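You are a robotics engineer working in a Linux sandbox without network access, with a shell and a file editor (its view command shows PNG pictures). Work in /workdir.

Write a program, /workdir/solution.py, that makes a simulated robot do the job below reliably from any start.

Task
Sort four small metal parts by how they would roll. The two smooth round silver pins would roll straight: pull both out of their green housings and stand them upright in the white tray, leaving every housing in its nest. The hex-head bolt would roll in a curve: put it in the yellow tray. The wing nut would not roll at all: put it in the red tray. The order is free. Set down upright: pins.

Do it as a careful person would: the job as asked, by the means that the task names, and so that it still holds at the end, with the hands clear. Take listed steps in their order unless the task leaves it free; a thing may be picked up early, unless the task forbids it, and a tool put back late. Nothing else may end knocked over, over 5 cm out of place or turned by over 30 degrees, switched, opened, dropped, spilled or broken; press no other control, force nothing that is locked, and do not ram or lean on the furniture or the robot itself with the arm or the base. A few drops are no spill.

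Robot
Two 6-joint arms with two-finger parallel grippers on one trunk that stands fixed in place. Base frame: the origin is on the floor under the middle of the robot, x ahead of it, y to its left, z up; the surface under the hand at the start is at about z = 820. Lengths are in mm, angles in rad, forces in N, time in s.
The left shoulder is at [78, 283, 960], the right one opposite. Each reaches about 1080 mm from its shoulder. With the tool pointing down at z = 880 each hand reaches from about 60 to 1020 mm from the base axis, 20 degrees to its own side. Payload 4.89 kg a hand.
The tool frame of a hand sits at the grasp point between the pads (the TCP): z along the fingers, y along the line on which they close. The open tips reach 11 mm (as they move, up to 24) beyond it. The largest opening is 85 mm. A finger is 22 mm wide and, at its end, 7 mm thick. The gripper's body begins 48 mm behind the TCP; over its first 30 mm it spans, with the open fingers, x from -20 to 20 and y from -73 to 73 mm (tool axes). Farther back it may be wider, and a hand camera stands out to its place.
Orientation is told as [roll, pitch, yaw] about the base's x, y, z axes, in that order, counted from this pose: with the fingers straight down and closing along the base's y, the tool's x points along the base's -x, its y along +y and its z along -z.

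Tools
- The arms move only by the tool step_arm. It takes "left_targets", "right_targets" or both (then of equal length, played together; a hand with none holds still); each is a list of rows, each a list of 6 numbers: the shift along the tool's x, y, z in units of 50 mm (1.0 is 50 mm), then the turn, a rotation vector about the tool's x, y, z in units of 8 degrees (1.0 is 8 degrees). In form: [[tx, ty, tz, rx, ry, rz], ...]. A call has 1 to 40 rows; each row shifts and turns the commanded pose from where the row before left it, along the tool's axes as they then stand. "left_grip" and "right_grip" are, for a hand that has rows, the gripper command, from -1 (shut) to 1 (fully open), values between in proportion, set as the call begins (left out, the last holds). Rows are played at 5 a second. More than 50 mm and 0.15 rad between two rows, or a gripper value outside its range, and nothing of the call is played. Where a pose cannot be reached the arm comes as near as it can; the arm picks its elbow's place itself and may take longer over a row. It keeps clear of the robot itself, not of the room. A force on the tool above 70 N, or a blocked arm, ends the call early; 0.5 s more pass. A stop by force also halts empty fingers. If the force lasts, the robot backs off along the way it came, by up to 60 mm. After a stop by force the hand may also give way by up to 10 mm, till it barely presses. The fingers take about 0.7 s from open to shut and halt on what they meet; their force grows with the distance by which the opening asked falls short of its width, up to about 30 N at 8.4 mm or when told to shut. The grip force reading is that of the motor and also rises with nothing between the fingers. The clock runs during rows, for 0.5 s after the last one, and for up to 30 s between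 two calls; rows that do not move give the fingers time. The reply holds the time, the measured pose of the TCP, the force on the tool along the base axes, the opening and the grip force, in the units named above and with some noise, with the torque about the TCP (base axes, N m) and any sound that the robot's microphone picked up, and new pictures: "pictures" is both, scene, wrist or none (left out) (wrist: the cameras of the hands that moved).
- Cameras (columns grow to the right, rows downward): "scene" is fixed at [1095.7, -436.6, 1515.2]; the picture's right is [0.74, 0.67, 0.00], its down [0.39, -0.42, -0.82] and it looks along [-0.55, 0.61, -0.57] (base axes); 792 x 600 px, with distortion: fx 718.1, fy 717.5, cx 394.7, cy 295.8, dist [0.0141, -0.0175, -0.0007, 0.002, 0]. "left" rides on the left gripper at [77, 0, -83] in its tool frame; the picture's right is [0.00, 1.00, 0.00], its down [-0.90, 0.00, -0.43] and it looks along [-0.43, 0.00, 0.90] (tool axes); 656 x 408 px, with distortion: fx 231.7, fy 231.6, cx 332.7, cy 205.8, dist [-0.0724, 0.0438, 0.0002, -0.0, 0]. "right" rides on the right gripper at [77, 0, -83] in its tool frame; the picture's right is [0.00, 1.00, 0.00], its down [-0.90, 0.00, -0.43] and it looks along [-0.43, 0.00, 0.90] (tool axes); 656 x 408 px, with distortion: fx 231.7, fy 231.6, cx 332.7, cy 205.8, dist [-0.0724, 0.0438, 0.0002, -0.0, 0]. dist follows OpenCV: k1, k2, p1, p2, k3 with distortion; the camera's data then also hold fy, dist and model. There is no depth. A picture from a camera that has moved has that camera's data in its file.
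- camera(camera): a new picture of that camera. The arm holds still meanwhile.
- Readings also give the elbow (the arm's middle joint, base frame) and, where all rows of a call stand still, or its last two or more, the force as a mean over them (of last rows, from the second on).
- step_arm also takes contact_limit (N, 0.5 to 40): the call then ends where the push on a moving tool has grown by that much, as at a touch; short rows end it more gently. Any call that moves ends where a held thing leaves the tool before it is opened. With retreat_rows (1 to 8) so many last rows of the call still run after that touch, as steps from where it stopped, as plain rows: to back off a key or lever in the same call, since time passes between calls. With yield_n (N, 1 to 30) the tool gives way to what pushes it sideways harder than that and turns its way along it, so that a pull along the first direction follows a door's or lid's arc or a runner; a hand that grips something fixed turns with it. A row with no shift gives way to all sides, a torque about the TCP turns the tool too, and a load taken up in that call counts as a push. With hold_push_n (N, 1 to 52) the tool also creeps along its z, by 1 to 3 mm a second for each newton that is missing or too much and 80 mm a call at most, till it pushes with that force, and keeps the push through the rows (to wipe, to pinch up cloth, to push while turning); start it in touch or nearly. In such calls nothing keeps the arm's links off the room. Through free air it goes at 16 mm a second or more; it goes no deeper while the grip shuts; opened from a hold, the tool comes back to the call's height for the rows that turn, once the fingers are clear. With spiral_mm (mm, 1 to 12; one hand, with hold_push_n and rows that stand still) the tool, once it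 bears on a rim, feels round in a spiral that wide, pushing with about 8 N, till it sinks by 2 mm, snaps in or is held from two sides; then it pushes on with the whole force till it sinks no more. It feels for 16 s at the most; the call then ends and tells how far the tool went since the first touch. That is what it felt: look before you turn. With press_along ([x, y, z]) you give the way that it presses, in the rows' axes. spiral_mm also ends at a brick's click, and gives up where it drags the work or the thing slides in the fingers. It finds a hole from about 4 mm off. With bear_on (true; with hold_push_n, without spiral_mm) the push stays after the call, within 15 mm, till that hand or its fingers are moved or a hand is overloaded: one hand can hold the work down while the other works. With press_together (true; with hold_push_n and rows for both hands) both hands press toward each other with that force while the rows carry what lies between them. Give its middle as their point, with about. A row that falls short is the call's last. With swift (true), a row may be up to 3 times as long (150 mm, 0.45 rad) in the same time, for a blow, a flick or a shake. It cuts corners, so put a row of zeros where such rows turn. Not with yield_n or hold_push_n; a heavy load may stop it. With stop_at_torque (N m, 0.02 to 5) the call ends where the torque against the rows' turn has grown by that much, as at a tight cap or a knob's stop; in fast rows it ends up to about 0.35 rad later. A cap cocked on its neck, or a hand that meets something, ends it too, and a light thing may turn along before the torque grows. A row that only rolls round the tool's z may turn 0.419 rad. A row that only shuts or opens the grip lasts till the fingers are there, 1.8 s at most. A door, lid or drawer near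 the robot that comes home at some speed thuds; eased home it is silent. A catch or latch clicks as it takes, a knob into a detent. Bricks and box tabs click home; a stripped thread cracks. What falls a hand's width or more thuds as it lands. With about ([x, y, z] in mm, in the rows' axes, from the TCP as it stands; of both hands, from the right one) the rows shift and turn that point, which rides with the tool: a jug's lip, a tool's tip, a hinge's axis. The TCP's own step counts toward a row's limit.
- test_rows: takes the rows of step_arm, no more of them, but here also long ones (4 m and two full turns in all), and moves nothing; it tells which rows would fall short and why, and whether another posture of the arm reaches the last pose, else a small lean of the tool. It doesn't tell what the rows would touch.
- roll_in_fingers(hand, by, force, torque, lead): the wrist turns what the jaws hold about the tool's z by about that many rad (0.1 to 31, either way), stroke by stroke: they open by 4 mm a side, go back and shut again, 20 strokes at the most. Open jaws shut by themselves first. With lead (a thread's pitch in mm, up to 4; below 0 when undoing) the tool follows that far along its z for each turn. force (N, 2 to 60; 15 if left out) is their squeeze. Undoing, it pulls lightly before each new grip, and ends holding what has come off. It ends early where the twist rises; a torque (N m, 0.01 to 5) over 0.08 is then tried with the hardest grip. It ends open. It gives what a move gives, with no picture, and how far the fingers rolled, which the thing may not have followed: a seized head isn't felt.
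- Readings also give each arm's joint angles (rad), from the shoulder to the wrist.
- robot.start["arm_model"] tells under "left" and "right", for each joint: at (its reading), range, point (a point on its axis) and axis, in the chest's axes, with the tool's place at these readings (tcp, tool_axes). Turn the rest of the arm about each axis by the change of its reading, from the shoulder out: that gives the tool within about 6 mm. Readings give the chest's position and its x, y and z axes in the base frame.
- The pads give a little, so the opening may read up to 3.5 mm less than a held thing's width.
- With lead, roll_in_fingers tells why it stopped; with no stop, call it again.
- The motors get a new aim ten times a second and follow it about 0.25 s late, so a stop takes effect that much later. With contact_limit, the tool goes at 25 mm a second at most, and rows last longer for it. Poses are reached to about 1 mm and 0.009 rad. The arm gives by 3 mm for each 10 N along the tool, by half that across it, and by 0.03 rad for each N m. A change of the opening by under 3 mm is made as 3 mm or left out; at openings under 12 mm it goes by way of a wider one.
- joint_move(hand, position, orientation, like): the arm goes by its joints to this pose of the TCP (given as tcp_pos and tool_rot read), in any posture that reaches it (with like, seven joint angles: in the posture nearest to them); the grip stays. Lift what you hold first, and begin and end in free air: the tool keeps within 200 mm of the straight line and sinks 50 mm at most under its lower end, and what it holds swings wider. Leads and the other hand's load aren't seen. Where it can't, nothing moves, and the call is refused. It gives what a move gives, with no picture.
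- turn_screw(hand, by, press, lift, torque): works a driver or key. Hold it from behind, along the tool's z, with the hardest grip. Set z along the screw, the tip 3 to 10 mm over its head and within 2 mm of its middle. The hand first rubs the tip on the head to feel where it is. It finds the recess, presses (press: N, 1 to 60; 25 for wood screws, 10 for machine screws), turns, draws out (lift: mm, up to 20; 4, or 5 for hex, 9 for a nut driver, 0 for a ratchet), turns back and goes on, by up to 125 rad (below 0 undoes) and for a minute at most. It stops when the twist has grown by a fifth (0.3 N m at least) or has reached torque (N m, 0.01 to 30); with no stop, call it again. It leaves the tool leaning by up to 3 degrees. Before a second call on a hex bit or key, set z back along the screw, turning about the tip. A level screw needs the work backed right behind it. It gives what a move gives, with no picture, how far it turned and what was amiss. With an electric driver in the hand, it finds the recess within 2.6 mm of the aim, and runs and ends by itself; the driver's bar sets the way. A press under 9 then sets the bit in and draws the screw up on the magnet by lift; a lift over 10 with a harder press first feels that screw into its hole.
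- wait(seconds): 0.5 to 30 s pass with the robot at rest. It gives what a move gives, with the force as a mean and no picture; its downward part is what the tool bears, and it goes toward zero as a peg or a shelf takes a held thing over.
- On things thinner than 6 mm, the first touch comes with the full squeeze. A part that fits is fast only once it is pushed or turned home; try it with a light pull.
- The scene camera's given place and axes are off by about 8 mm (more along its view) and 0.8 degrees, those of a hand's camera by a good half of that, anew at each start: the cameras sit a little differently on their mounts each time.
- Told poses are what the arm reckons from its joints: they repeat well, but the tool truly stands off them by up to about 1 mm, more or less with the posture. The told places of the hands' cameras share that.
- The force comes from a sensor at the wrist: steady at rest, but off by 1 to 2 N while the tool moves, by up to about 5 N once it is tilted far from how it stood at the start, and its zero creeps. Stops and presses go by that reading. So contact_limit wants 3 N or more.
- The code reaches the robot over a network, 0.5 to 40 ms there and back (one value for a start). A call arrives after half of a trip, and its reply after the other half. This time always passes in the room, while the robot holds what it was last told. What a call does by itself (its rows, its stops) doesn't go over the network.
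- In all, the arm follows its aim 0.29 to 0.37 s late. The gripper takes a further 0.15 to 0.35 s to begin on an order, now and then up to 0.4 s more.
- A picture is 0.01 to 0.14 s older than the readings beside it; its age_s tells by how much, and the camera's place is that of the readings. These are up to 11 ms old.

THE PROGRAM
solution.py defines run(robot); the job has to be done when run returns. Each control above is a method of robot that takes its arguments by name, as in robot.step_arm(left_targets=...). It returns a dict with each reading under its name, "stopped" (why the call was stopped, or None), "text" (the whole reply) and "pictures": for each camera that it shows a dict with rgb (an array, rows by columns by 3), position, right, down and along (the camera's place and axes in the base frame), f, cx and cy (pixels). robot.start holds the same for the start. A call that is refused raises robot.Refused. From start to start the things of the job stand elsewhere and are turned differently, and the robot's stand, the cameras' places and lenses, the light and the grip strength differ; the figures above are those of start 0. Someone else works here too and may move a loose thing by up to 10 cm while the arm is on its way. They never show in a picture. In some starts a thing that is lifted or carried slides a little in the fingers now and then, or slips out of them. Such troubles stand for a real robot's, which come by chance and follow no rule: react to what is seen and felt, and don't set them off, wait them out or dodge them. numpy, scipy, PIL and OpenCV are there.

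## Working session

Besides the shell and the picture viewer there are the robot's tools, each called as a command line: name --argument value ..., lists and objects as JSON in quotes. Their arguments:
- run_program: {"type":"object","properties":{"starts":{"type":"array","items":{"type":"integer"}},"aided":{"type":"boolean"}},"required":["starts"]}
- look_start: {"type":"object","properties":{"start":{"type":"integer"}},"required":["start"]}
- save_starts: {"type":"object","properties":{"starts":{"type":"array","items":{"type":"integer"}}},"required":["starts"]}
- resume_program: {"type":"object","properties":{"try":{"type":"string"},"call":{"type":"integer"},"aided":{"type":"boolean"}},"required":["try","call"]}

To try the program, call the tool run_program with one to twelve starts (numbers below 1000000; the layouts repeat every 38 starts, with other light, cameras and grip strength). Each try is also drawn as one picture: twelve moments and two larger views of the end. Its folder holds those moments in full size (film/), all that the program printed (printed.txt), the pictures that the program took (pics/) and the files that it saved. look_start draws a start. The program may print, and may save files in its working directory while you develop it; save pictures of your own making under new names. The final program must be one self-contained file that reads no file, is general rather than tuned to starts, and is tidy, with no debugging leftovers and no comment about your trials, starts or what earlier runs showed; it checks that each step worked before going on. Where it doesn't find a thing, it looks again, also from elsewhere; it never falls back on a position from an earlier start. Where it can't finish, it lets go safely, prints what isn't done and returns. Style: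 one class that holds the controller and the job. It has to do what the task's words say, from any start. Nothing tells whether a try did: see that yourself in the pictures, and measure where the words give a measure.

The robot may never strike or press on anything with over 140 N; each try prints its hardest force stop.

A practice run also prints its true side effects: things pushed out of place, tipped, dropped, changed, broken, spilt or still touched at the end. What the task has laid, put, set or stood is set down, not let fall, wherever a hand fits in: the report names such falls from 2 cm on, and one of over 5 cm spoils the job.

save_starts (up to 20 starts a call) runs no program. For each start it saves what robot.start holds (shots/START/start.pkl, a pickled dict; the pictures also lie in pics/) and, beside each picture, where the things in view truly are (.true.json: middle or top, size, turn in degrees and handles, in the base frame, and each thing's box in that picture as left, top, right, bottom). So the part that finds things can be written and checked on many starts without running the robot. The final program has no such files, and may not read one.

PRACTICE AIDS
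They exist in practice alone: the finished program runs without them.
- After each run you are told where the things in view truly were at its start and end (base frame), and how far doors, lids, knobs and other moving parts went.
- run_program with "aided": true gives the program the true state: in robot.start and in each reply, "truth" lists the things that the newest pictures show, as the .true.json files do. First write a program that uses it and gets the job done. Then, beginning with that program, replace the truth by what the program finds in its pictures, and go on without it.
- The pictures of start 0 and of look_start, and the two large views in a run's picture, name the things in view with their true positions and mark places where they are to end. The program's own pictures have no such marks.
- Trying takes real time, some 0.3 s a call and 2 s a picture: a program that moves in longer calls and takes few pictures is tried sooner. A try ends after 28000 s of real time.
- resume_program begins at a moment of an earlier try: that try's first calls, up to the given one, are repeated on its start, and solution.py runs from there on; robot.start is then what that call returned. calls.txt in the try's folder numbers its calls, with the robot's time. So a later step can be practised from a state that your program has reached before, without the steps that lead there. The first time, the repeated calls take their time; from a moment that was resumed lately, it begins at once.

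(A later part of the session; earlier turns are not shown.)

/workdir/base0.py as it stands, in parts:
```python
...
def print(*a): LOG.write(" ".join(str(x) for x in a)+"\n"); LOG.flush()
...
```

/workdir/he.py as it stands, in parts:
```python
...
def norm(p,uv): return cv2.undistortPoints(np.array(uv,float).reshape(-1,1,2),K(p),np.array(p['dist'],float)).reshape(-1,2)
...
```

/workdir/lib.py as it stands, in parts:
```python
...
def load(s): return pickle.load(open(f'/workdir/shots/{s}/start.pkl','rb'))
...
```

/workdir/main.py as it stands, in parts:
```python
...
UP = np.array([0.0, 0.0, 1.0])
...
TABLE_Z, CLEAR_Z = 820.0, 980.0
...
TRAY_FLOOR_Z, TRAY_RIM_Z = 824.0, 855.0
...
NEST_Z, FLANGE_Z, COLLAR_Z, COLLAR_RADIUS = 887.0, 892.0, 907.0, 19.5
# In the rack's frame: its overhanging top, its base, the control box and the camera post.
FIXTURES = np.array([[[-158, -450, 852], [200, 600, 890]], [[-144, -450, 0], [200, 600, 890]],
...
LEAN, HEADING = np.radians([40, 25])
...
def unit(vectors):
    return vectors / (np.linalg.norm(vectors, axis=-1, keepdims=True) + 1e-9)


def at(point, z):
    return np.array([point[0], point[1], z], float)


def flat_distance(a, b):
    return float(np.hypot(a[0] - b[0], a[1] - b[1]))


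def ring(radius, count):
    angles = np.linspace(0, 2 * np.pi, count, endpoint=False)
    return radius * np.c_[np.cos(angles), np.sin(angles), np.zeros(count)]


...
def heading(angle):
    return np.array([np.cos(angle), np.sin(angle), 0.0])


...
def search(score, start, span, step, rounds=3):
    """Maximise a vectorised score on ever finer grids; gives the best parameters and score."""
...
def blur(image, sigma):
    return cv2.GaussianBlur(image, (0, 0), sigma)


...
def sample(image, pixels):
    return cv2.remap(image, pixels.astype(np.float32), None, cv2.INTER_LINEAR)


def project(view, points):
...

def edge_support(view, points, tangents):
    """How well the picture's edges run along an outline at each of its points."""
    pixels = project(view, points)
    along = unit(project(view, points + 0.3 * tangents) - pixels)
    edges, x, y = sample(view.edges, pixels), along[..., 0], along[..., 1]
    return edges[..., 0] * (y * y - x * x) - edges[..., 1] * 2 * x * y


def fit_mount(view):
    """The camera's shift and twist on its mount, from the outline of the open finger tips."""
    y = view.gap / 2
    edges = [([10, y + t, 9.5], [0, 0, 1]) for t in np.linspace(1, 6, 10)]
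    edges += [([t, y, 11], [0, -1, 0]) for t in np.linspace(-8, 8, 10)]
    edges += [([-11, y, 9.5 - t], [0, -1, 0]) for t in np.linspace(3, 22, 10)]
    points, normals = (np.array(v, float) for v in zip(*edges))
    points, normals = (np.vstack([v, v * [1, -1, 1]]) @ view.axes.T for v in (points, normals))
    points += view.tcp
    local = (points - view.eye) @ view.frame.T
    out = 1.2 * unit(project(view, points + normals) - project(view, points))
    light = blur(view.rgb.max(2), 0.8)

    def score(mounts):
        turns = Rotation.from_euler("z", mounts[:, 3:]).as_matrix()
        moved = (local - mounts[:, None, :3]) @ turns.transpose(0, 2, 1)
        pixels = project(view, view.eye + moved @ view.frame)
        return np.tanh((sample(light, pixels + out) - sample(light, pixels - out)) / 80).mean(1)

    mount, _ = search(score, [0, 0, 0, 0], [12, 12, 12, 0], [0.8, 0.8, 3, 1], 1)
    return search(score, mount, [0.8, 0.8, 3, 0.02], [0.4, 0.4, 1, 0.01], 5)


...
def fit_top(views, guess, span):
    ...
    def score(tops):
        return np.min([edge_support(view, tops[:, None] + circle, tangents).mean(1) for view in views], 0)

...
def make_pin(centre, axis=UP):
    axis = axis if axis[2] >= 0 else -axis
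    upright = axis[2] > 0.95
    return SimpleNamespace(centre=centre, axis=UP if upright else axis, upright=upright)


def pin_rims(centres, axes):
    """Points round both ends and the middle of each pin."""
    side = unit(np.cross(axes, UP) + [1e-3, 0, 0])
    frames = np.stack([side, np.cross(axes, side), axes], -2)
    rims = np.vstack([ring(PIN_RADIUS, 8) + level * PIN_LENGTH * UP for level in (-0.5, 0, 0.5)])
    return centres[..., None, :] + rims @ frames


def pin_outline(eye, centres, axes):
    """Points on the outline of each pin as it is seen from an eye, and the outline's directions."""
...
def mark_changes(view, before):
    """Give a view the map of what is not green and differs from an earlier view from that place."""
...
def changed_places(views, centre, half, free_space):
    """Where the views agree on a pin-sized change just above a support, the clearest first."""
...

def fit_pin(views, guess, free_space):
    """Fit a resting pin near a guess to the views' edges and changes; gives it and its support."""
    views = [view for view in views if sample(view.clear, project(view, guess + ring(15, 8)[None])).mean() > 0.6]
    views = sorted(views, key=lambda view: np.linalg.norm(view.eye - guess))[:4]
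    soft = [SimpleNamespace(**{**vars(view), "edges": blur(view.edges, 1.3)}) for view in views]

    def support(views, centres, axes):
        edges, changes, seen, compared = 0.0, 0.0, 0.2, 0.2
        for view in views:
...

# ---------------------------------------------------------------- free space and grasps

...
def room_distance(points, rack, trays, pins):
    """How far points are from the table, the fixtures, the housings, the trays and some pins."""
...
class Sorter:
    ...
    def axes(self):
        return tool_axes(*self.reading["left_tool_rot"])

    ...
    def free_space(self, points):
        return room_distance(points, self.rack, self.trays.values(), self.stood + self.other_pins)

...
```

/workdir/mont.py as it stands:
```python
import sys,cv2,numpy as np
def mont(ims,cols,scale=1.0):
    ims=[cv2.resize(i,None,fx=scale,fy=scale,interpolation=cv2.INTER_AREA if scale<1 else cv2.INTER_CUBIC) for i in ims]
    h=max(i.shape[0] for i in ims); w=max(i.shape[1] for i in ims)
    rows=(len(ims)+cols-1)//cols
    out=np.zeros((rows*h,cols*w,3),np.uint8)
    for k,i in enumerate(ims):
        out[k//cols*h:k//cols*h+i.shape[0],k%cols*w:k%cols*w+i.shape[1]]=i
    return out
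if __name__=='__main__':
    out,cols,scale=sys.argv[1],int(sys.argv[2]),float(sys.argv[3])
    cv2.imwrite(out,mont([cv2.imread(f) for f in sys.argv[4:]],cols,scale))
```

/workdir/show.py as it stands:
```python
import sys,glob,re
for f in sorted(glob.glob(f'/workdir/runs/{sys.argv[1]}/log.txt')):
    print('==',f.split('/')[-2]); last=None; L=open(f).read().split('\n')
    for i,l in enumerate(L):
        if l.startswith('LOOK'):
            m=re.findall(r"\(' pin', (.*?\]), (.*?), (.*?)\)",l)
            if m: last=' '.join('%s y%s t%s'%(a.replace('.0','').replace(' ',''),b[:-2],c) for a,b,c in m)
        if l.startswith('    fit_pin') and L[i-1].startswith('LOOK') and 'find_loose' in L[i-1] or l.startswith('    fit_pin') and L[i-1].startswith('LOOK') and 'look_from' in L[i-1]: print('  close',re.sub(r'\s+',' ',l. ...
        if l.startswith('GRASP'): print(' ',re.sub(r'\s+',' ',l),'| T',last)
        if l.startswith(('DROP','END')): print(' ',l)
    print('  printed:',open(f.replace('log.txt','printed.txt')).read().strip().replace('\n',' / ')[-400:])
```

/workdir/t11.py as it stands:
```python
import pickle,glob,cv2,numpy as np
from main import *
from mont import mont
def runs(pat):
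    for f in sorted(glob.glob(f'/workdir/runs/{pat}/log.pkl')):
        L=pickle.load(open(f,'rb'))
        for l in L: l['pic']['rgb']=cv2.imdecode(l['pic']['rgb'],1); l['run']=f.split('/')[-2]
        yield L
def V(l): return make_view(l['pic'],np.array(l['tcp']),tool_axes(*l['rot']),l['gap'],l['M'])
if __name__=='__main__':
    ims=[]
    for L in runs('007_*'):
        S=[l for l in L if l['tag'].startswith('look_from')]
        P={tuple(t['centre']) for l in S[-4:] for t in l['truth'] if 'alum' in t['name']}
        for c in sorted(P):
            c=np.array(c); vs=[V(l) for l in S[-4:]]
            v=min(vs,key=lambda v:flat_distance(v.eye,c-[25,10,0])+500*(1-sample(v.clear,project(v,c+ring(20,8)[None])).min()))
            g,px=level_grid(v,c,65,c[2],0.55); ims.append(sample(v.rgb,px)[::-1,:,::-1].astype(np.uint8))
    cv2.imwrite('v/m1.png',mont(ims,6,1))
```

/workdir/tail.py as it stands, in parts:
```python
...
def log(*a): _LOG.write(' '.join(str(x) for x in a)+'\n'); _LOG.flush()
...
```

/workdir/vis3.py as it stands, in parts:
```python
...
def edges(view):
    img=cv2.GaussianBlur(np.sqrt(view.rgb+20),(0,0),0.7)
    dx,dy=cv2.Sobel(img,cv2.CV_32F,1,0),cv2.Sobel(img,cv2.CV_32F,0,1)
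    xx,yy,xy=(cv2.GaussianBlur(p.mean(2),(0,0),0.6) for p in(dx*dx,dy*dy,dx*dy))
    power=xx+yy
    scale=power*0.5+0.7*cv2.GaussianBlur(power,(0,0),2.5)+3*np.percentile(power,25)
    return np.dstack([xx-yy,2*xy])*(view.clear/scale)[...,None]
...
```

```bash
cd /workdir && python show.py '009_*'
```

```text
== 009_start40
  GRASP [870.8 178.5 911. ] [ 0. 0. 100.] lean 40 rot [ 0. 40. -155.] off [-9. -0. 26.3] open 49.0 cost 0.0 | T [871,179,911] y-90 t0 [972,179,911] y-90 t0
  DROP 0.05
  close ', array([813.2, 144.5, 900.2]), array([89., 45., 0.]), 0.97)
  GRASP [969.8 178.5 911. ] [ 0. 0. 100.] lean 40 rot [ 0. 40. -155.] off [-9. -0. 26.3] open 49.0 cost 0.0 | T [813,142,902] y-57 t90 [972,179,911] y-90 t0
  DROP 0.3
  close ', array([823.7, 92.7, 903. ]), array([99., 11., 0.]), 1.05)
  close ', array([818.7, 134.2, 902.2]), array([-78., -62., 1.]), 1.0)
  GRASP [818.7 134.2 902.2] [-78. -62. 1.] lean 90 rot [-0. 1. 39.] off [ 7. -0. 18.5] open 38.0 cost 1.18 | T [818,134,903] y128 t90 [824,92,902] y99 t90
  close ', array([824. , 92.7, 902.2]), array([99., 13., 3.]), 1.09)
  close ', array([978.7, 181.5, 927.8]), array([-39., -65., 65.]), 0.59)
  close ', array([626. , 42.5, 838.2]), array([100., 2., 1.]), 0.7)
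  GRASP [626. 42.5 838.2] [100. 2. 1.] lean 65 rot [ 0. -26. 1.] off [-12.7 0. 24.4] open 49.0 cost 0.0 | T [626,54,836] y90 t90 [824,92,902] y99 t90
  close ', array([824. , 92.7, 902.2]), array([99., 14., 1.]), 1.08)
  GRASP [824. 92.7 902.2] [99. 14. 1.] lean 65 rot [ -0. -26. 8.] off [-12.7 -0. 24.4] open 49.0 cost 0.0 | T [628,55,848] y-20 t0 [824,92,902] y99 t90
  END [array([627.8,  54.8, 848. ]), array([556.5,  54.8, 848. ])]
  printed: pins: forced / pins: forced
== 009_start42
  GRASP [872.1 131. 911. ] [ 0. 0. 100.] lean 40 rot [ 0. 40. -155.] off [-9. -0. 26.3] open 49.0 cost 0.0 | T [871,129,911] y-90 t0 [972,129,911] y-90 t0
  close ', array([808.8, 80.3, 902.2]), array([97., 26., 3.]), 1.05)
  GRASP [972.6 131.3 911. ] [ 0. 0. 100.] lean 40 rot [ 0. 40. -155.] off [-9. -0. 26.3] open 49.0 cost 0.0 | T [807,78,904] y106 t87 [972,129,911] y-90 t0
  DROP 0.55
  close ', array([755.3, 53.5, 930.2]), array([ 0., 0., 100.]), 1.21)
  close ', array([808.8, 80. , 902.5]), array([97., 26., 3.]), 1.05)
  GRASP [755.3 53.5 930.2] [ 0. 0. 100.] lean 40 rot [ 0. 40. -155.] off [-9. -0. 26.3] open 49.0 cost 0.0 | T [807,78,904] y106 t87 [755,50,931] y-94 t0
  close ', array([809. , 80. , 902.5]), array([97., 26., 4.]), 1.05)
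  GRASP [809. 80. 902.5] [97. 26. 4.] lean 65 rot [ 0. -27. 15.] off [-6.3 -0. 21.5] open 49.0 cost 0.17 | T [807,78,904] y106 t87 [620,2,848] y-94 t0
  close ', array([735.8, 100. , 902.8]), array([97., 24., 1.]), 0.92)
  GRASP [735.8 100. 902.8] [97. 24. 1.] lean 65 rot [ 0. -26. 14.] off [-12.7 0. 24.4] open 49.0 cost 0.0 | T [736,99,904] y-79 t94 [620,2,848] y-94 t0
  END [array([621.2,   3.4, 848. ]), array([551. ,   4.7, 848. ])]
  printed: pins: the fingers are empty / pins: forced / pins: the fingers are empty
== 009_start46
  GRASP [871.1 128.3 911. ] [ 0. 0. 100.] lean 40 rot [ 0. 40. -155.] off [-9. -0. 26.3] open 49.0 cost 0.0 | T [871,129,911] y-90 t0 [972,129,911] y-90 t0
  DROP 0.69
  close ', array([676.7, -41.2, 865.2]), array([-27., 25., 93.]), 0.53)
  close ', array([665.7, 57.8, 843.2]), array([ 84., -23., 49.]), 0.64)
  GRASP [970.5 127.6 911. ] [ 0. 0. 100.] lean 40 rot [ 0. 40. -155.] off [-9. -0. 26.3] open 49.0 cost 0.0 | T [664,36,836] y-93 t90 [972,129,911] y-90 t0
  DROP 0.64
  close ', array([734.4, 44.6, 912.2]), array([ 0., 0., 100.]), 0.88)
  close ', array([977.2, 135.3, 926.5]), array([-52., -55., 65.]), 0.51)
  close ', array([666.7, 57.6, 842. ]), array([ 80., -22., 55.]), 0.66)
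  GRASP [734.4 44.6 912.2] [ 0. 0. 100.] lean 40 rot [ 0. 40. -155.] off [-9. -0. 26.3] open 49.0 cost 0.0 | T [664,36,836] y-93 t90 [731,44,914] y-93 t0
  close ', array([979.7, 131.6, 926.8]), array([-41., -64., 65.]), 0.52)
  close ', array([676.2, 56.8, 843.8]), array([ 91., -24., 35.]), 0.63)
  GRASP [676.2 56.8 843.8] [ 91. -24. 35.] lean 90 rot [ 0. -20. -15.] off [14. -0. 18.5] open 33.0 cost 1.35 | T [664,36,836] y-93 t90 [635,4,848] y-93 t0
  close ', array([980.7, 130.8, 926.5]), array([-42., -65., 64.]), 0.54)
  close ', array([675.4, 56.8, 844. ]), array([ 90., -23., 36.]), 0.62)
  GRASP [675.4 56.8 844. ] [ 90. -23. 36.] lean 90 rot [ -0. -21. -15.] off [ 7. 0. 18.5] open 33.0 cost 1.18 | T [664,36,836] y-93 t90 [635,4,848] y-93 t0
  close ', array([990.2, 147.8, 915. ]), array([-53., -60., 60.]), 0.51)
  close ', array([635.9, -1.2, 847.2]), array([ 0., 0., 100.]), 0.62)
  close ', array([676.2, 56.6, 843.5]), array([ 91., -27., 32.]), 0.63)
  GRASP [635.9 -1.2 847.2] [ 0. 0. 100.] lean 40 rot [ 0. 40. -155.] off [-9. -0. 26.3] open 49.0 cost 0.0 | T [664,36,836] y-93 t90 [635,4,848] y-93 t0
  close ', array([978.4, 136.1, 925.5]), array([-52., -55., 65.]), 0.52)
  close ', array([675.7, 56.8, 843.8]), array([ 91., -25., 35.]), 0.63)
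  GRASP [675.7 56.8 843.8] [ 91. -25. 35.] lean 90 rot [ 0. -20. -15.] off [ 0. -0. 18.5] open 33.0 cost 1.0 | T [664,36,836] y-93 t90 [634,4,848] y-92 t0
  close ', array([990.9, 147.8, 914.2]), array([-54., -60., 58.]), 0.5)
  close ', array([679.9, -40.7, 862. ]), array([-40., 15., 90.]), 0.53)
  close ', array([666.2, 58.6, 841.5]), array([ 82., -23., 53.]), 0.64)
  GRASP [666.2 58.6 841.5] [ 82. -23. 53.] lean 90 rot [ -0. -32. -15.] off [ 7. 0. 18.5] open 33.0 cost 1.18 | T [665,36,836] y-93 t90 [635,4,848] y-92 t0
  END [array([633.2,   3.6, 848. ])]
  printed: pins: forced / pins: forced / pins: a finger landed on something / pins: a finger landed on something / pins: a finger landed on something / pins: a finger landed on something
== 009_start53
  GRASP [869.2 78. 911. ] [ 0. 0. 100.] lean 40 rot [ 0. 40. -155.] off [-9. -0. 26.3] open 49.0 cost 0.0 | T [871,79,911] y-90 t0 [972,79,911] y-90 t0
  DROP 0.68
  close ', array([511. , -3.8, 840.8]), array([ 5., 98., 20.]), 0.69)
  GRASP [968.7 78.7 911. ] [ 0. 0. 100.] lean 40 rot [ 0. 40. -155.] off [-9. -0. 26.3] open 49.0 cost 0.0 | T [515,-14,836] y-3 t90 [972,79,911] y-90 t0
  DROP 0.5
  close ', array([784.2, 11.5, 929. ]), array([ 0., 0., 100.]), 1.12)
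  close ', array([511. , -3.5, 840.8]), array([ 5., 98., 20.]), 0.7)
  GRASP [784.2 11.5 929. ] [ 0. 0. 100.] lean 40 rot [ 0. 40. -155.] off [-9. -0. 26.3] open 49.0 cost 0.0 | T [515,-14,836] y-3 t90 [784,11,931] y-93 t0
  close ', array([510.5, -4.5, 843. ]), array([ 3., 98., 19.]), 0.67)
  GRASP [510.5 -4.5 843. ] [ 3. 98. 19.] lean 65 rot [ 0. -36. 88.] off [-6.3 0. 21.5] open 49.0 cost 0.17 | T [515,-14,836] y-3 t90 [627,-46,848] y-93 t0
  END []
  printed: pins: forced / pins: forced / pins: the fingers are empty / a tray was not found
```

```bash
cd /workdir && cat > t16.py <<'E'
from t11 import *
def tpin(t):
    y,ti=np.radians(t['yaw']-90),np.radians(t['tilt']); return make_pin(np.array(t['centre']),np.array([np.cos(y)*np.sin(ti),np.sin(y)*np.sin(ti),np.cos(ti)]))
def crop(v,c,pins=(),h=45,k=4):
    p=project(v,np.array(c,float)); M=np.array([[k,0,k*(h-p[0])],[0,k,k*(h-p[1])]])
    im=cv2.warpAffine(v.rgb[...,::-1].astype(np.uint8),M,(2*h*k,2*h*k),flags=cv2.INTER_CUBIC)
    for pin,col in pins:
        for q in project(v,pin_outline(v.eye,pin.centre[None],pin.axis[None])[0][0]): cv2.circle(im,tuple(int(x) for x in M@[*q,1]),1,col,-1)
    return im
if __name__=='__main__':
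    ims=[]
    for pat,c in(('009_start46',(664,36,836)),('009_start53',(515,-14,836)),('009_start40',(626,54,836))):
      for L in runs(pat):
        S=[l for l in L if 'loose' in l['tag'] and flat_distance(l['tcp'],np.array(c)-70*heading(HEADING))<100]
        S=[l for l in S if any(np.linalg.norm(np.array(t.get('centre',[0,0,0]))-c)<3 for t in l['truth'])][:2]+[l for l in L if 'survey' in l['tag'] and any(np.linalg.norm(np.array(t.get('centre',[0,0,0]))-c)<3 for t in l['truth'])][3:5]
        for l in S:
            t=[t for t in l['truth'] if 'alum' in t['name'] and np.linalg.norm(np.array(t['centre'])-c)<3][0]
            ims.append(crop(V(l),c,[(tpin(t),(0,0,255))]))
    cv2.imwrite('v/m1.png',mont(ims,4,1))
E
python t16.py; grep -n -A9 "GRASP \[809" runs/009_start42/log.txt | cut -c1-190
```

```text
216:GRASP [809.   80.  902.5] [97. 26.  4.] lean 65 rot [  0. -27.  15.] off [-6.3 -0.  21.5] open 49.0 cost 0.17
217-t285 move [587.7   1.9 980.4] [  0. -27.  15.] err [-0.4 -0.7 -0.2] F [-1.2, -0.2, -0.1] gap 49.1 0.0 
218-t287 move [794.1  76.1 980. ] [  0. -27.  15.] err [-0.3  1.   0.2] F [-1.5, 0.3, 0.4] gap 49.1 0.2 
219-t288 move [794.1  76.1 973.7] [  0. -27.  15.] err [ 0.5 -0.1 -0.5] F [-1.3, 0.2, 0.4] gap 49.1 0.1 
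220-t290 feel [794.1  76.1 918.7] [ -0. -27.  15.] err [-0.  -0.2 -0.1] F [-1.3, -0.1, 0.4] gap 49.1 0.1 
221-t294 move [794.1  75.9 950.6] [ -0. -27.  15.] err [-0.1 -0.1  0. ] F [-1.3, 0.0, -0.8] gap 24.8 43.7 
222-t295 move [536.8  -4.5 950.6] [  0. -27.  15.] err [151.4  46.8   0.3] F [-1.3, 0.0, 0.6] gap 0.0 35.1 stopped in row 5 (left hand): the held thing left the tool; the commanded pose is n
223-t296 move [688.2  42.3 980. ] [ -0. -28.  15.] err [0.3 0.1 0.1] F [-1.4, 0.2, -0.3] gap 0.0 35.3 
224-t302 move [ 702.8   82.5 1030. ] [   0.   40. -155.] err [-0.2  0.3  0.4] F [-1.8, 0.3, 0.3] gap 84.8 0.0 
225-LOOK 46 look_from/look [(' pin', [736.0, 99.0, 904.0], -79.0, 94), (' pin', [620.0, 2.0, 848.0], -94.0, 0), ('bolt', [422.0, 217.0, 829.0], 77.0, 0), (' nut', [406.0, -18.0, 830.0], 120.Traceback (most recent call last):
  File "/workdir/t16.py", line 19, in <module>
    cv2.imwrite('v/m1.png',mont(ims,4,1))
                           ~~~~^^^^^^^^^
  File "/workdir/mont.py", line 4, in mont
    h=max(i.shape[0] for i in ims); w=max(i.shape[1] for i in ims)
ValueError: max() iterable argument is empty
```

View /workdir/v/m1.png

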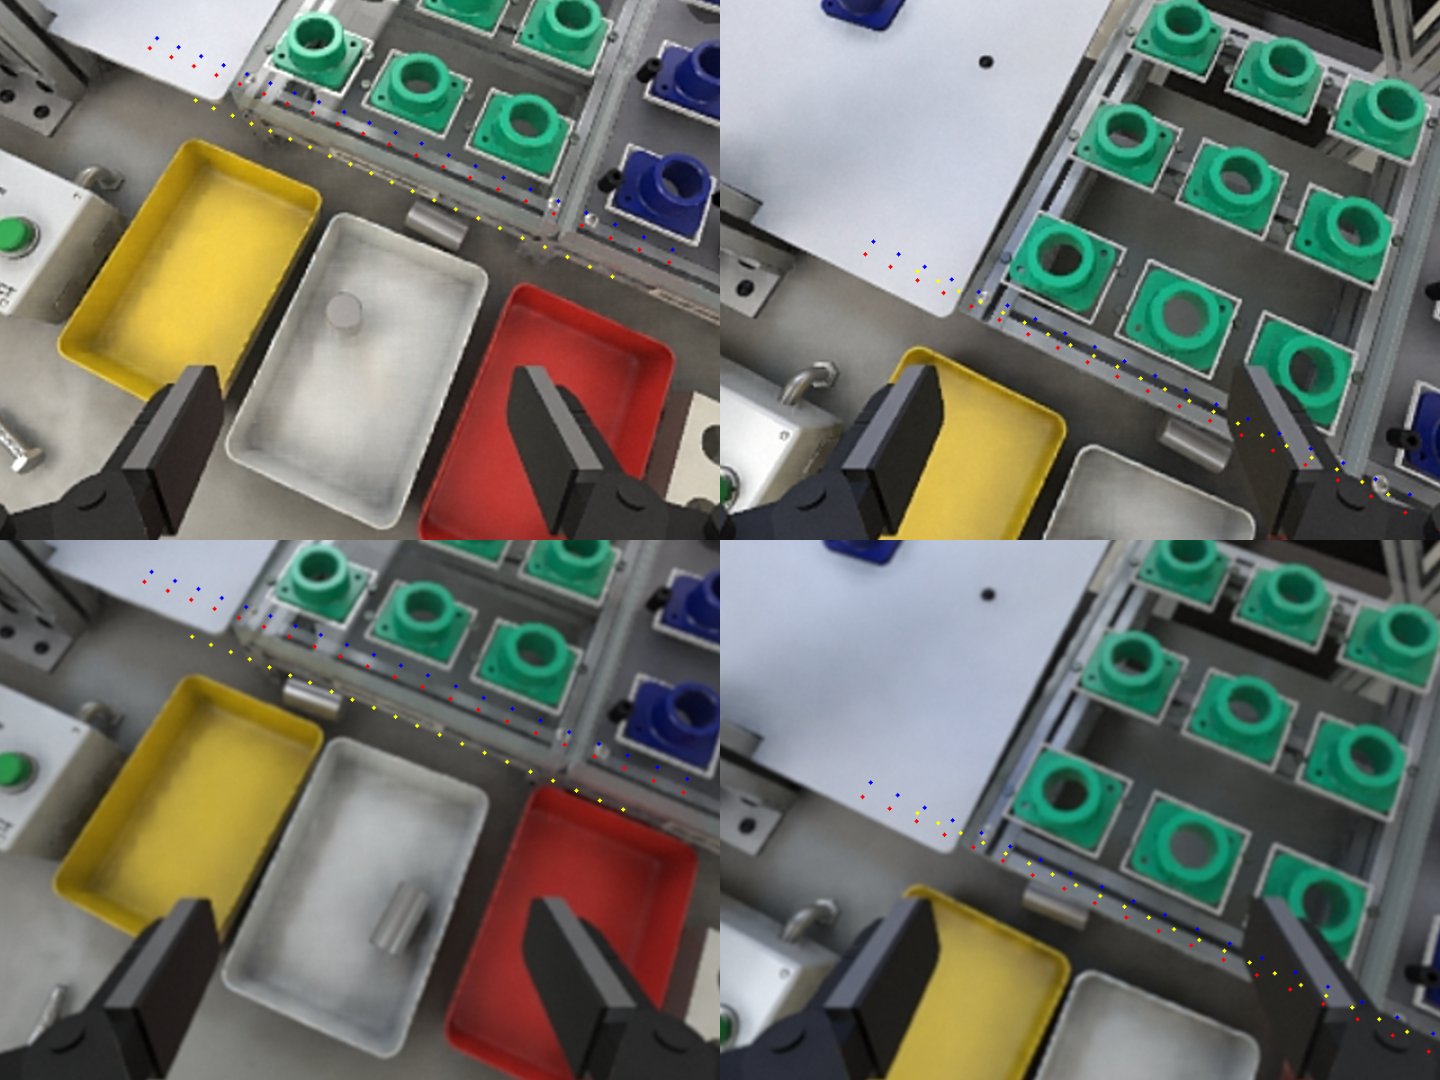

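```bash
cd /workdir && sed -i "s/if 'loose' in l\['tag'\] and/if abs(l['tcp'][2]-970)<2 and l['rot'][1]>.5 and/; s/if 'survey' in l\['tag'\] and/if abs(l['tcp'][2]-1030)<2 and l['tcp'][0]<600 and/; s/\[3:5\]/[1:4:2]/" t16.py && python t16.py
```

```text
(no output)
```

View /workdir/v/m1.png

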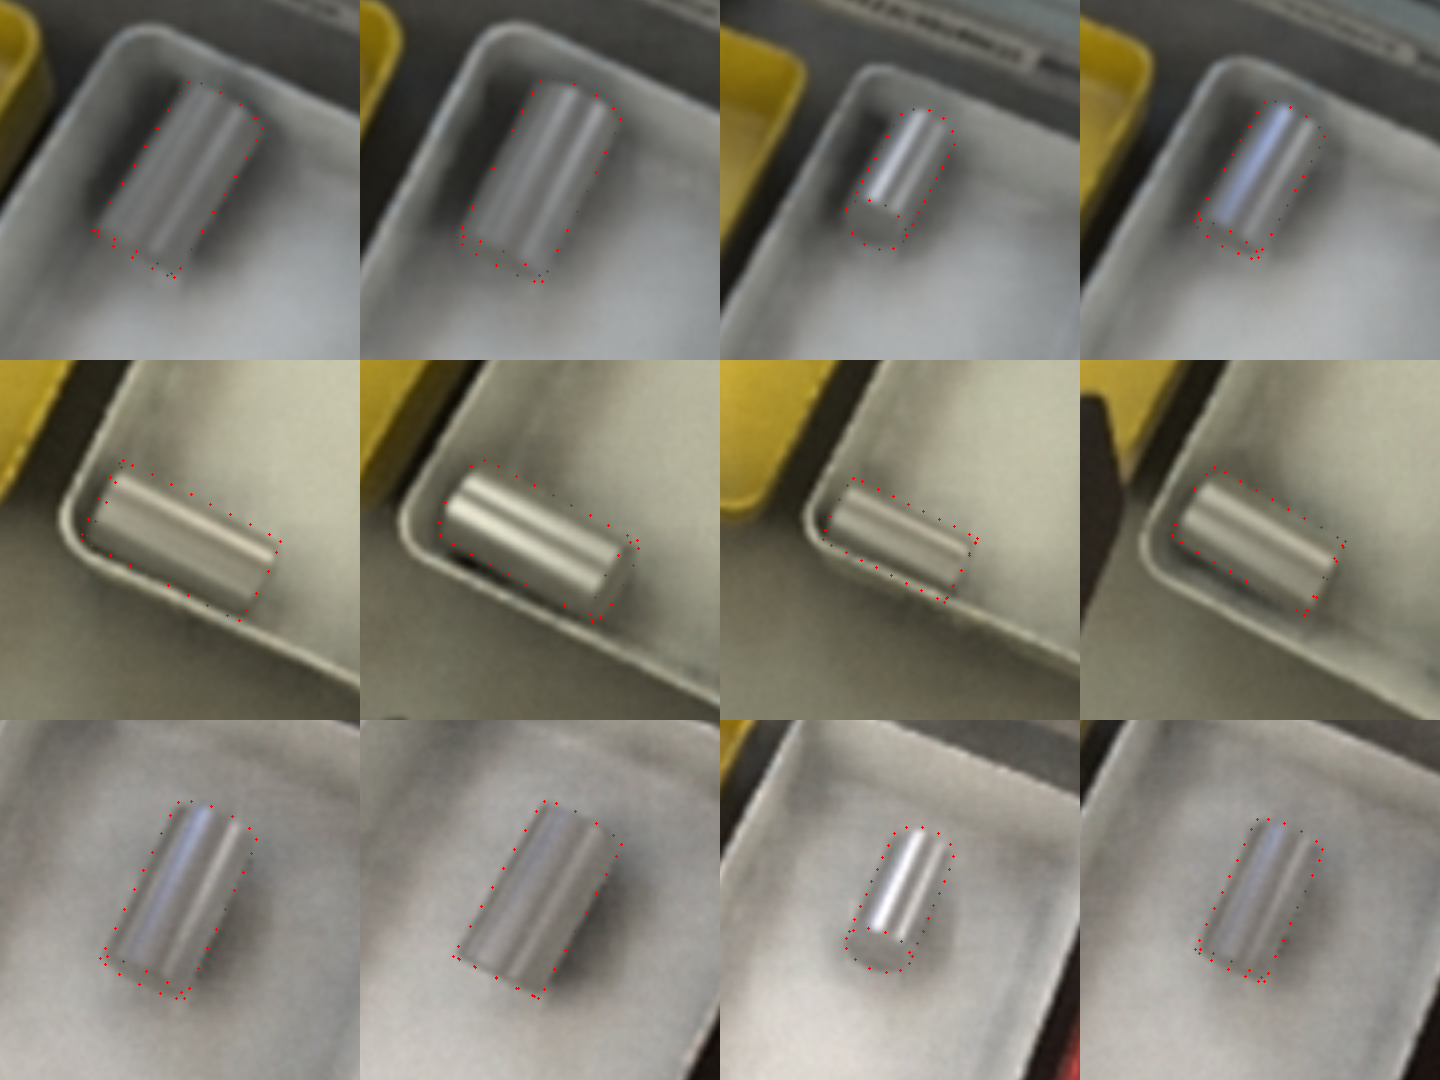

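```bash
cd /workdir && grep -A7 "GRASP \[510" runs/009_start53/log.txt | cut -c1-150 | tail -3; cat > mkds.py <<'E'
from t16 import *
D=[]
for pat in ('007_*','009_*','01[0-9]_*'):
  for L in runs(pat):
    run=L[0]['run']; n=4 if run.startswith('007') else 6
    idx=[i for i,l in enumerate(L) if abs(l['tcp'][2]-1030)<3 and l['rot'][1]>.5]
    if len(idx)<2*n: continue
    sets=[idx[i:i+n] for i in range(0,len(idx)-n+1,n)]; seen=[]
    for k,s in enumerate(sets[1:],1):
        end=sets[k+1][0] if k+1<len(sets) else len(L)
        T={tuple(t['centre']):t for i in s for t in L[i]['truth'] or [] if 'alum' in t['name']}
        after=L[s[-1]+1:end]; close=[l for l in after if l['tag'].startswith('look_from') and l['rot'][1]>.5 and l['tcp'][2]<975 and abs(l['tcp'][2]-965)>2]
        trays=(close[0] if close else L[s[0]])['trays']
        if n==4:
            trays=dict(trays)
            for t in L[s[1]]['truth']:
                c={'pass tray':'white','hold tray':'yellow','reject tray':'red'}.get(t['name'])
                if c and 'centre' in t: trays[c]=np.array([*t['centre'][:2],np.radians(t['yaw']+90)])
        P=[t for c,t in T.items() if abs(c[2]-911)>1 and all(np.linalg.norm(np.array(c)-q)>3 for q in seen)]
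        if not P: continue
        seen+=[np.array(t['centre']) for t in P]
        D.append(dict(run=run[1:3]+run[9:],ref=[L[i] for i in sets[0]],now=[L[i] for i in s],close=close,trays=trays,trays0=L[sets[0][0]]['trays'],rack=L[s[0]]['rack'],new=P,all=list(T.values())))
pickle.dump(D,open('ds.pkl','wb')); print(len(D),sum(len(d['new']) for d in D))
E
python mkds.py
python - <<'E'
s=open('/workdir/main.py').read()
i=s.index('def fit_pin'); j=s.index('# ---------------------------------------------------------------- free space')
s=s[:i]+'''def streak_directions(view):
    """Thin light or dark lines, such as the highlights along a pin, in the same form as the edges."""
    light = blur(np.log(view.rgb.mean(2) + 30), 1.0)
    xx, yy, xy = (cv2.Sobel(light, cv2.CV_32F, *order) / 4 for order in ((2, 0), (0, 2), (1, 1)))
    field = np.dstack([xx - yy, 2 * xy]) * np.sign(xx + yy)[..., None]
    return blur(field / (np.linalg.norm(field, axis=2, keepdims=True) + SC), 0.8) * view.clear[..., None]


SC, W = 0.02, np.array([1.0, 0.8, 1.0])


def pin_cues(views, centres, axes):
    """How well pins agree with the views: by outline, by what is new there and by their highlights."""
    cues, weights = np.zeros((3, len(centres))), np.full((3, len(centres)), 0.2)
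    for view in views:
        points, tangents = pin_outline(view.eye, centres, axes)
        pixels = project(view, points)
        middle, clear = pixels.mean(1, keepdims=True), sample(view.clear, pixels).mean(1)
        cues[0] += support_along(view.edges, pixels, project(view, points + 0.3 * tangents) - pixels).mean(1)
        weights[[0, 2]] += clear
        if view.fresh is not None:
            inner, outer = (sample(view.fresh, middle + k * (pixels - middle)).mean(1) for k in (0.7, 1.35))
            cues[1] += inner - outer
            weights[1] += clear
        along = np.diff(project(view, centres[:, None] + [[0], [1]] * axes[:, None]), axis=1)
        near, far, outer = (support_along(view.streaks, middle + k * (pixels - middle), along).clip(0).mean(1)
                            for k in (0.3, 0.65, 1.4))
        cues[2] += (near + far) / 2 - outer
    return cues / weights


def fit_pin(views, guess, free_space):
    """Fit a pin at rest near a guess to the nearest views that show it; gives it and its support."""
    views = [view for view in views if sample(view.clear, project(view, guess + ring(15, 8)[None])).mean() > 0.6]
    views = sorted(views, key=lambda view: np.linalg.norm(view.eye - guess))[:4]
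    views = [SimpleNamespace(**vars(view), streaks=streak_directions(view)) for view in views]
    soft = [SimpleNamespace(**{**vars(view), "edges": blur(view.edges, 1.3)}) for view in views]

    def support(views, centres, axes):
        rims, rise = pin_rims(centres, axes), np.abs(axes[:, 2])
        astray = np.maximum(np.abs(free_space(rims).min(1)), np.abs(rims[..., 2].min(1)[:, None] - LEVELS).min(1))
        propped = np.minimum(rise - 0.08, 3 * (0.99 - rise)).clip(0, 0.15)
        return W @ pin_cues(views, centres, axes) - 0.04 * np.maximum(astray - 2.5, 0) - propped

    def rough_fit(axis):
        lows = LEVELS[[1, 2, 3]] - pin_rims(np.zeros(3), axis)[:, 2].min()
        start = at(guess, lows[np.abs(lows - guess[2]).argmin()])
        return *search(lambda c: support(soft, c, axis + 0 * c), start, [24, 24, 0], [3, 3, 1], 1), axis

    def fine_fit(centre, _, axis):
        across = np.linalg.svd(axis[None])[2][1:]
        best, value = search(lambda p: support(views, p[:, :3], unit(axis + p[:, 3:] @ across)),
                             [*centre, 0, 0], [2, 2, 2, 0.1, 0.1], [2, 2, 2, 0.1, 0.1], 4)
        return make_pin(best[:3], unit(axis + best[3:] @ across)), value

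    tilted = [ring(np.cos(rise), count) + np.sin(rise) * UP for rise, count in ((0.35, 18), (0.75, 14))]
    fits = sorted(map(rough_fit, np.vstack([ring(1, 32)[:16], UP, *tilted])), key=lambda fit: -fit[1])
    return max((fine_fit(*fit) for fit in fits[:5]), key=lambda fit: fit[1])


'''+s[j:]
i=s.index('def edge_support'); j=s.index('def fit_mount')
s=s[:i]+'''def support_along(field, pixels, directions):
    """How well the lines of a field of edges run along given directions at given pixels."""
    lines, (x, y) = sample(field, pixels), np.moveaxis(unit(directions), -1, 0)
    return lines[..., 0] * (y * y - x * x) - lines[..., 1] * 2 * x * y


def edge_support(view, points, tangents):
    """How well the picture's edges run along an outline, on the mean of its points."""
    pixels = project(view, points)
    return support_along(view.edges, pixels, project(view, points + 0.3 * tangents) - pixels).mean(-1)


'''+s[j:]
s=s.replace("edge_support(view, tops[:, None] + circle, tangents).mean(1) for","edge_support(view, tops[:, None] + circle, tangents) for")
s=s.replace("# In the rack's frame: its over","LEVELS = np.array([TABLE_Z, TRAY_FLOOR_Z, FLANGE_Z - 1, COLLAR_Z])\n# In the rack's frame: its over")
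open('/workdir/main.py','w').write(s)
E
cat > t17.py <<'E'
from t16 import *
import main,sys,time
from multiprocessing import Pool
np.set_printoptions(precision=0,suppress=True)
D=pickle.load(open('ds.pkl','rb'))
def setup(d):
    fs=lambda p:room_distance(p,d['rack'],list(d['trays'].values()),[])
    vs=[V(l) for l in d['now']]
    for v,r in zip(vs,d['ref']): mark_changes(v,V(r))
    return fs,vs,[V(l) for l in d['close']]
def one(d):
    fs,vs,cl=setup(d); o=[]
    pl=changed_places(vs,d['rack'][:2]+[-190,0],(400,300),fs)
    for t in d['new']:
        T=tpin(t); k=int(np.argmin([np.linalg.norm(g-T.centre) for g in pl])); g=pl[k]
        near=sorted([v for v in cl if flat_distance(v.tcp,T.centre)<130],key=lambda v:flat_distance(v.tcp,T.centre-70*heading(HEADING)))[:2]
        p,s=fit_pin(near+vs,g,fs)
        o.append('%s %s t%d c%d: #%d d%.0f s%.2f e%s a%.0f'%(d['run'],T.centre,t['tilt'],len(near),k,np.linalg.norm(g-T.centre),s,p.centre-T.centre,np.degrees(np.arccos(min(1,abs(p.axis@T.axis))))))
    return o
if __name__=='__main__':
    cv2.setNumThreads(1); t0=time.time()
    with Pool(2) as p:
        for o in p.map(one,D): print('\n'.join(' '.join(x.split()) for x in o))
    print(time.time()-t0)
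E
OMP_NUM_THREADS=1 python t17.py
```

```text
t310 move [510.3 -22.3 889.5] [ -1. -36.  89.] err [ 0.4  0.  -1.1] F [0.2, 0.7, -0.5] gap 27.5 30.0 
t311 move [510.7 -22.3 898.4] [  1. -36.  88.] err [ 0.1 -0.1 -0.1] F [0.2, 0.3, -1.4] gap 27.5 29.1 
t312 move [542.3 -53.8 898.3] [  1. -36.  88.] err [-0.1  0.4  0.4] F [-0.4, 1.1, -0.7] gap 27.5 29.9 
29 37
0740 [823. 132. 903.] t90 c0: #0 d4 s1.16 e[ 1. 1. -1.] a3
0740 [809. 185. 903.] t90 c0: #1 d3 s1.05 e[-1. -1. 1.] a6
0741 [829. 124. 904.] t87 c0: #0 d12 s1.20 e[-1. 3. -1.] a7
0741 [643. 94. 848.] t0 c0: #1 d15 s0.59 e[ 12. 22. -13.] a86
0742 [610. 28. 848.] t0 c0: #0 d11 s0.79 e[ 3. 2. -2.] a0
0742 [707. -3. 833.] t90 c0: #1 d11 s1.02 e[1. 3. 7.] a5
0744 [821. 83. 903.] t90 c0: #0 d4 s1.19 e[ 0. 1. -1.] a2
0744 [823. 77. 903.] t90 c0: #0 d5 s1.10 e[ 0. 4. -0.] a5
0744 [841. 125. 902.] t90 c0: #1 d4 s1.29 e[ 1. 2. -1.] a1
0744 [822. 79. 903.] t90 c0: #0 d4 s1.10 e[ 1. 2. -0.] a6
0744 [822. 79. 902.] t90 c0: #0 d4 s1.10 e[1. 2. 1.] a6
0746 [581. -22. 837.] t90 c0: #7 d15 s0.87 e[ 1. 0. -2.] a1
0746 [713. 112. 833.] t90 c0: #1 d5 s0.95 e[-6. -0. 3.] a5
0751 [816. 161. 903.] t90 c0: #0 d6 s1.31 e[ 1. -1. -2.] a2
0753 [626. 0. 848.] t0 c0: #2 d24 s0.71 e[-28. 26. -10.] a86
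0753 [514. 127. 836.] t90 c0: #0 d19 s1.40 e[-6. -2. 5.] a5
0756 [910. 150. 917.] t3 c0: #4 d15 s0.86 e[ 3. 1. -2.] a0
0940 [812. 143. 903.] t90 c2: #0 d4 s1.25 e[ 1. 1. -2.] a2
0940 [812. 144. 903.] t90 c2: #0 d3 s1.25 e[ 1. 0. -2.] a1
0940 [811. 145. 903.] t90 c2: #0 d2 s1.25 e[ 2. -1. -2.] a1
0940 [812. 144. 902.] t90 c2: #0 d4 s1.25 e[ 1. 0. -1.] a2
0940 [818. 134. 903.] t90 c2: #1 d8 s1.35 e[ 0. 0. -0.] a2
0940 [824. 92. 902.] t90 c2: #0 d5 s1.48 e[-0. 1. 2.] a2
0940 [626. 54. 836.] t90 c2: #3 d16 s1.08 e[ 0. 0. -0.] a1
0940 [628. 55. 848.] t0 c1: #1 d10 s0.95 e[ 1. 0. -1.] a0
0942 [807. 78. 904.] t87 c2: #0 d6 s1.39 e[ 2. 2. -2.] a1
0942 [754. 52. 931.] t0 c2: #1 d11 s0.46 e[11. 0. -9.] a86
0942 [620. 2. 848.] t0 c0: #1 d10 s1.02 e[ 1. 4. -1.] a0
0942 [736. 99. 904.] t94 c2: #0 d14 s1.27 e[-0. 1. -1.] a4
0946 [664. 36. 836.] t90 c2: #2 d24 s0.86 e[ 2. 25. 1.] a5
0946 [731. 44. 914.] t0 c2: #0 d7 s0.84 e[ 1. 0. -1.] a0
0946 [635. 4. 848.] t0 c2: #0 d11 s0.63 e[-1. -1. -2.] a0
0953 [515. -14. 836.] t90 c2: #2 d18 s0.95 e[-5. -0. 5.] a5
0953 [784. 11. 931.] t0 c2: #5 d14 s0.57 e[-16. 21. -14.] a89
0953 [627. -46. 848.] t0 c0: #0 d12 s0.93 e[-1. 0. -2.] a0
0953 [ 508. -135. 872.] t90 c0: #7 d25 s0.75 e[ 2. -0. -31.] a5
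0953 [ 569. -186. 872.] t90 c0: #6 d75 s0.76 e[-55. 44. -31.] a5
104.83727812767029
```

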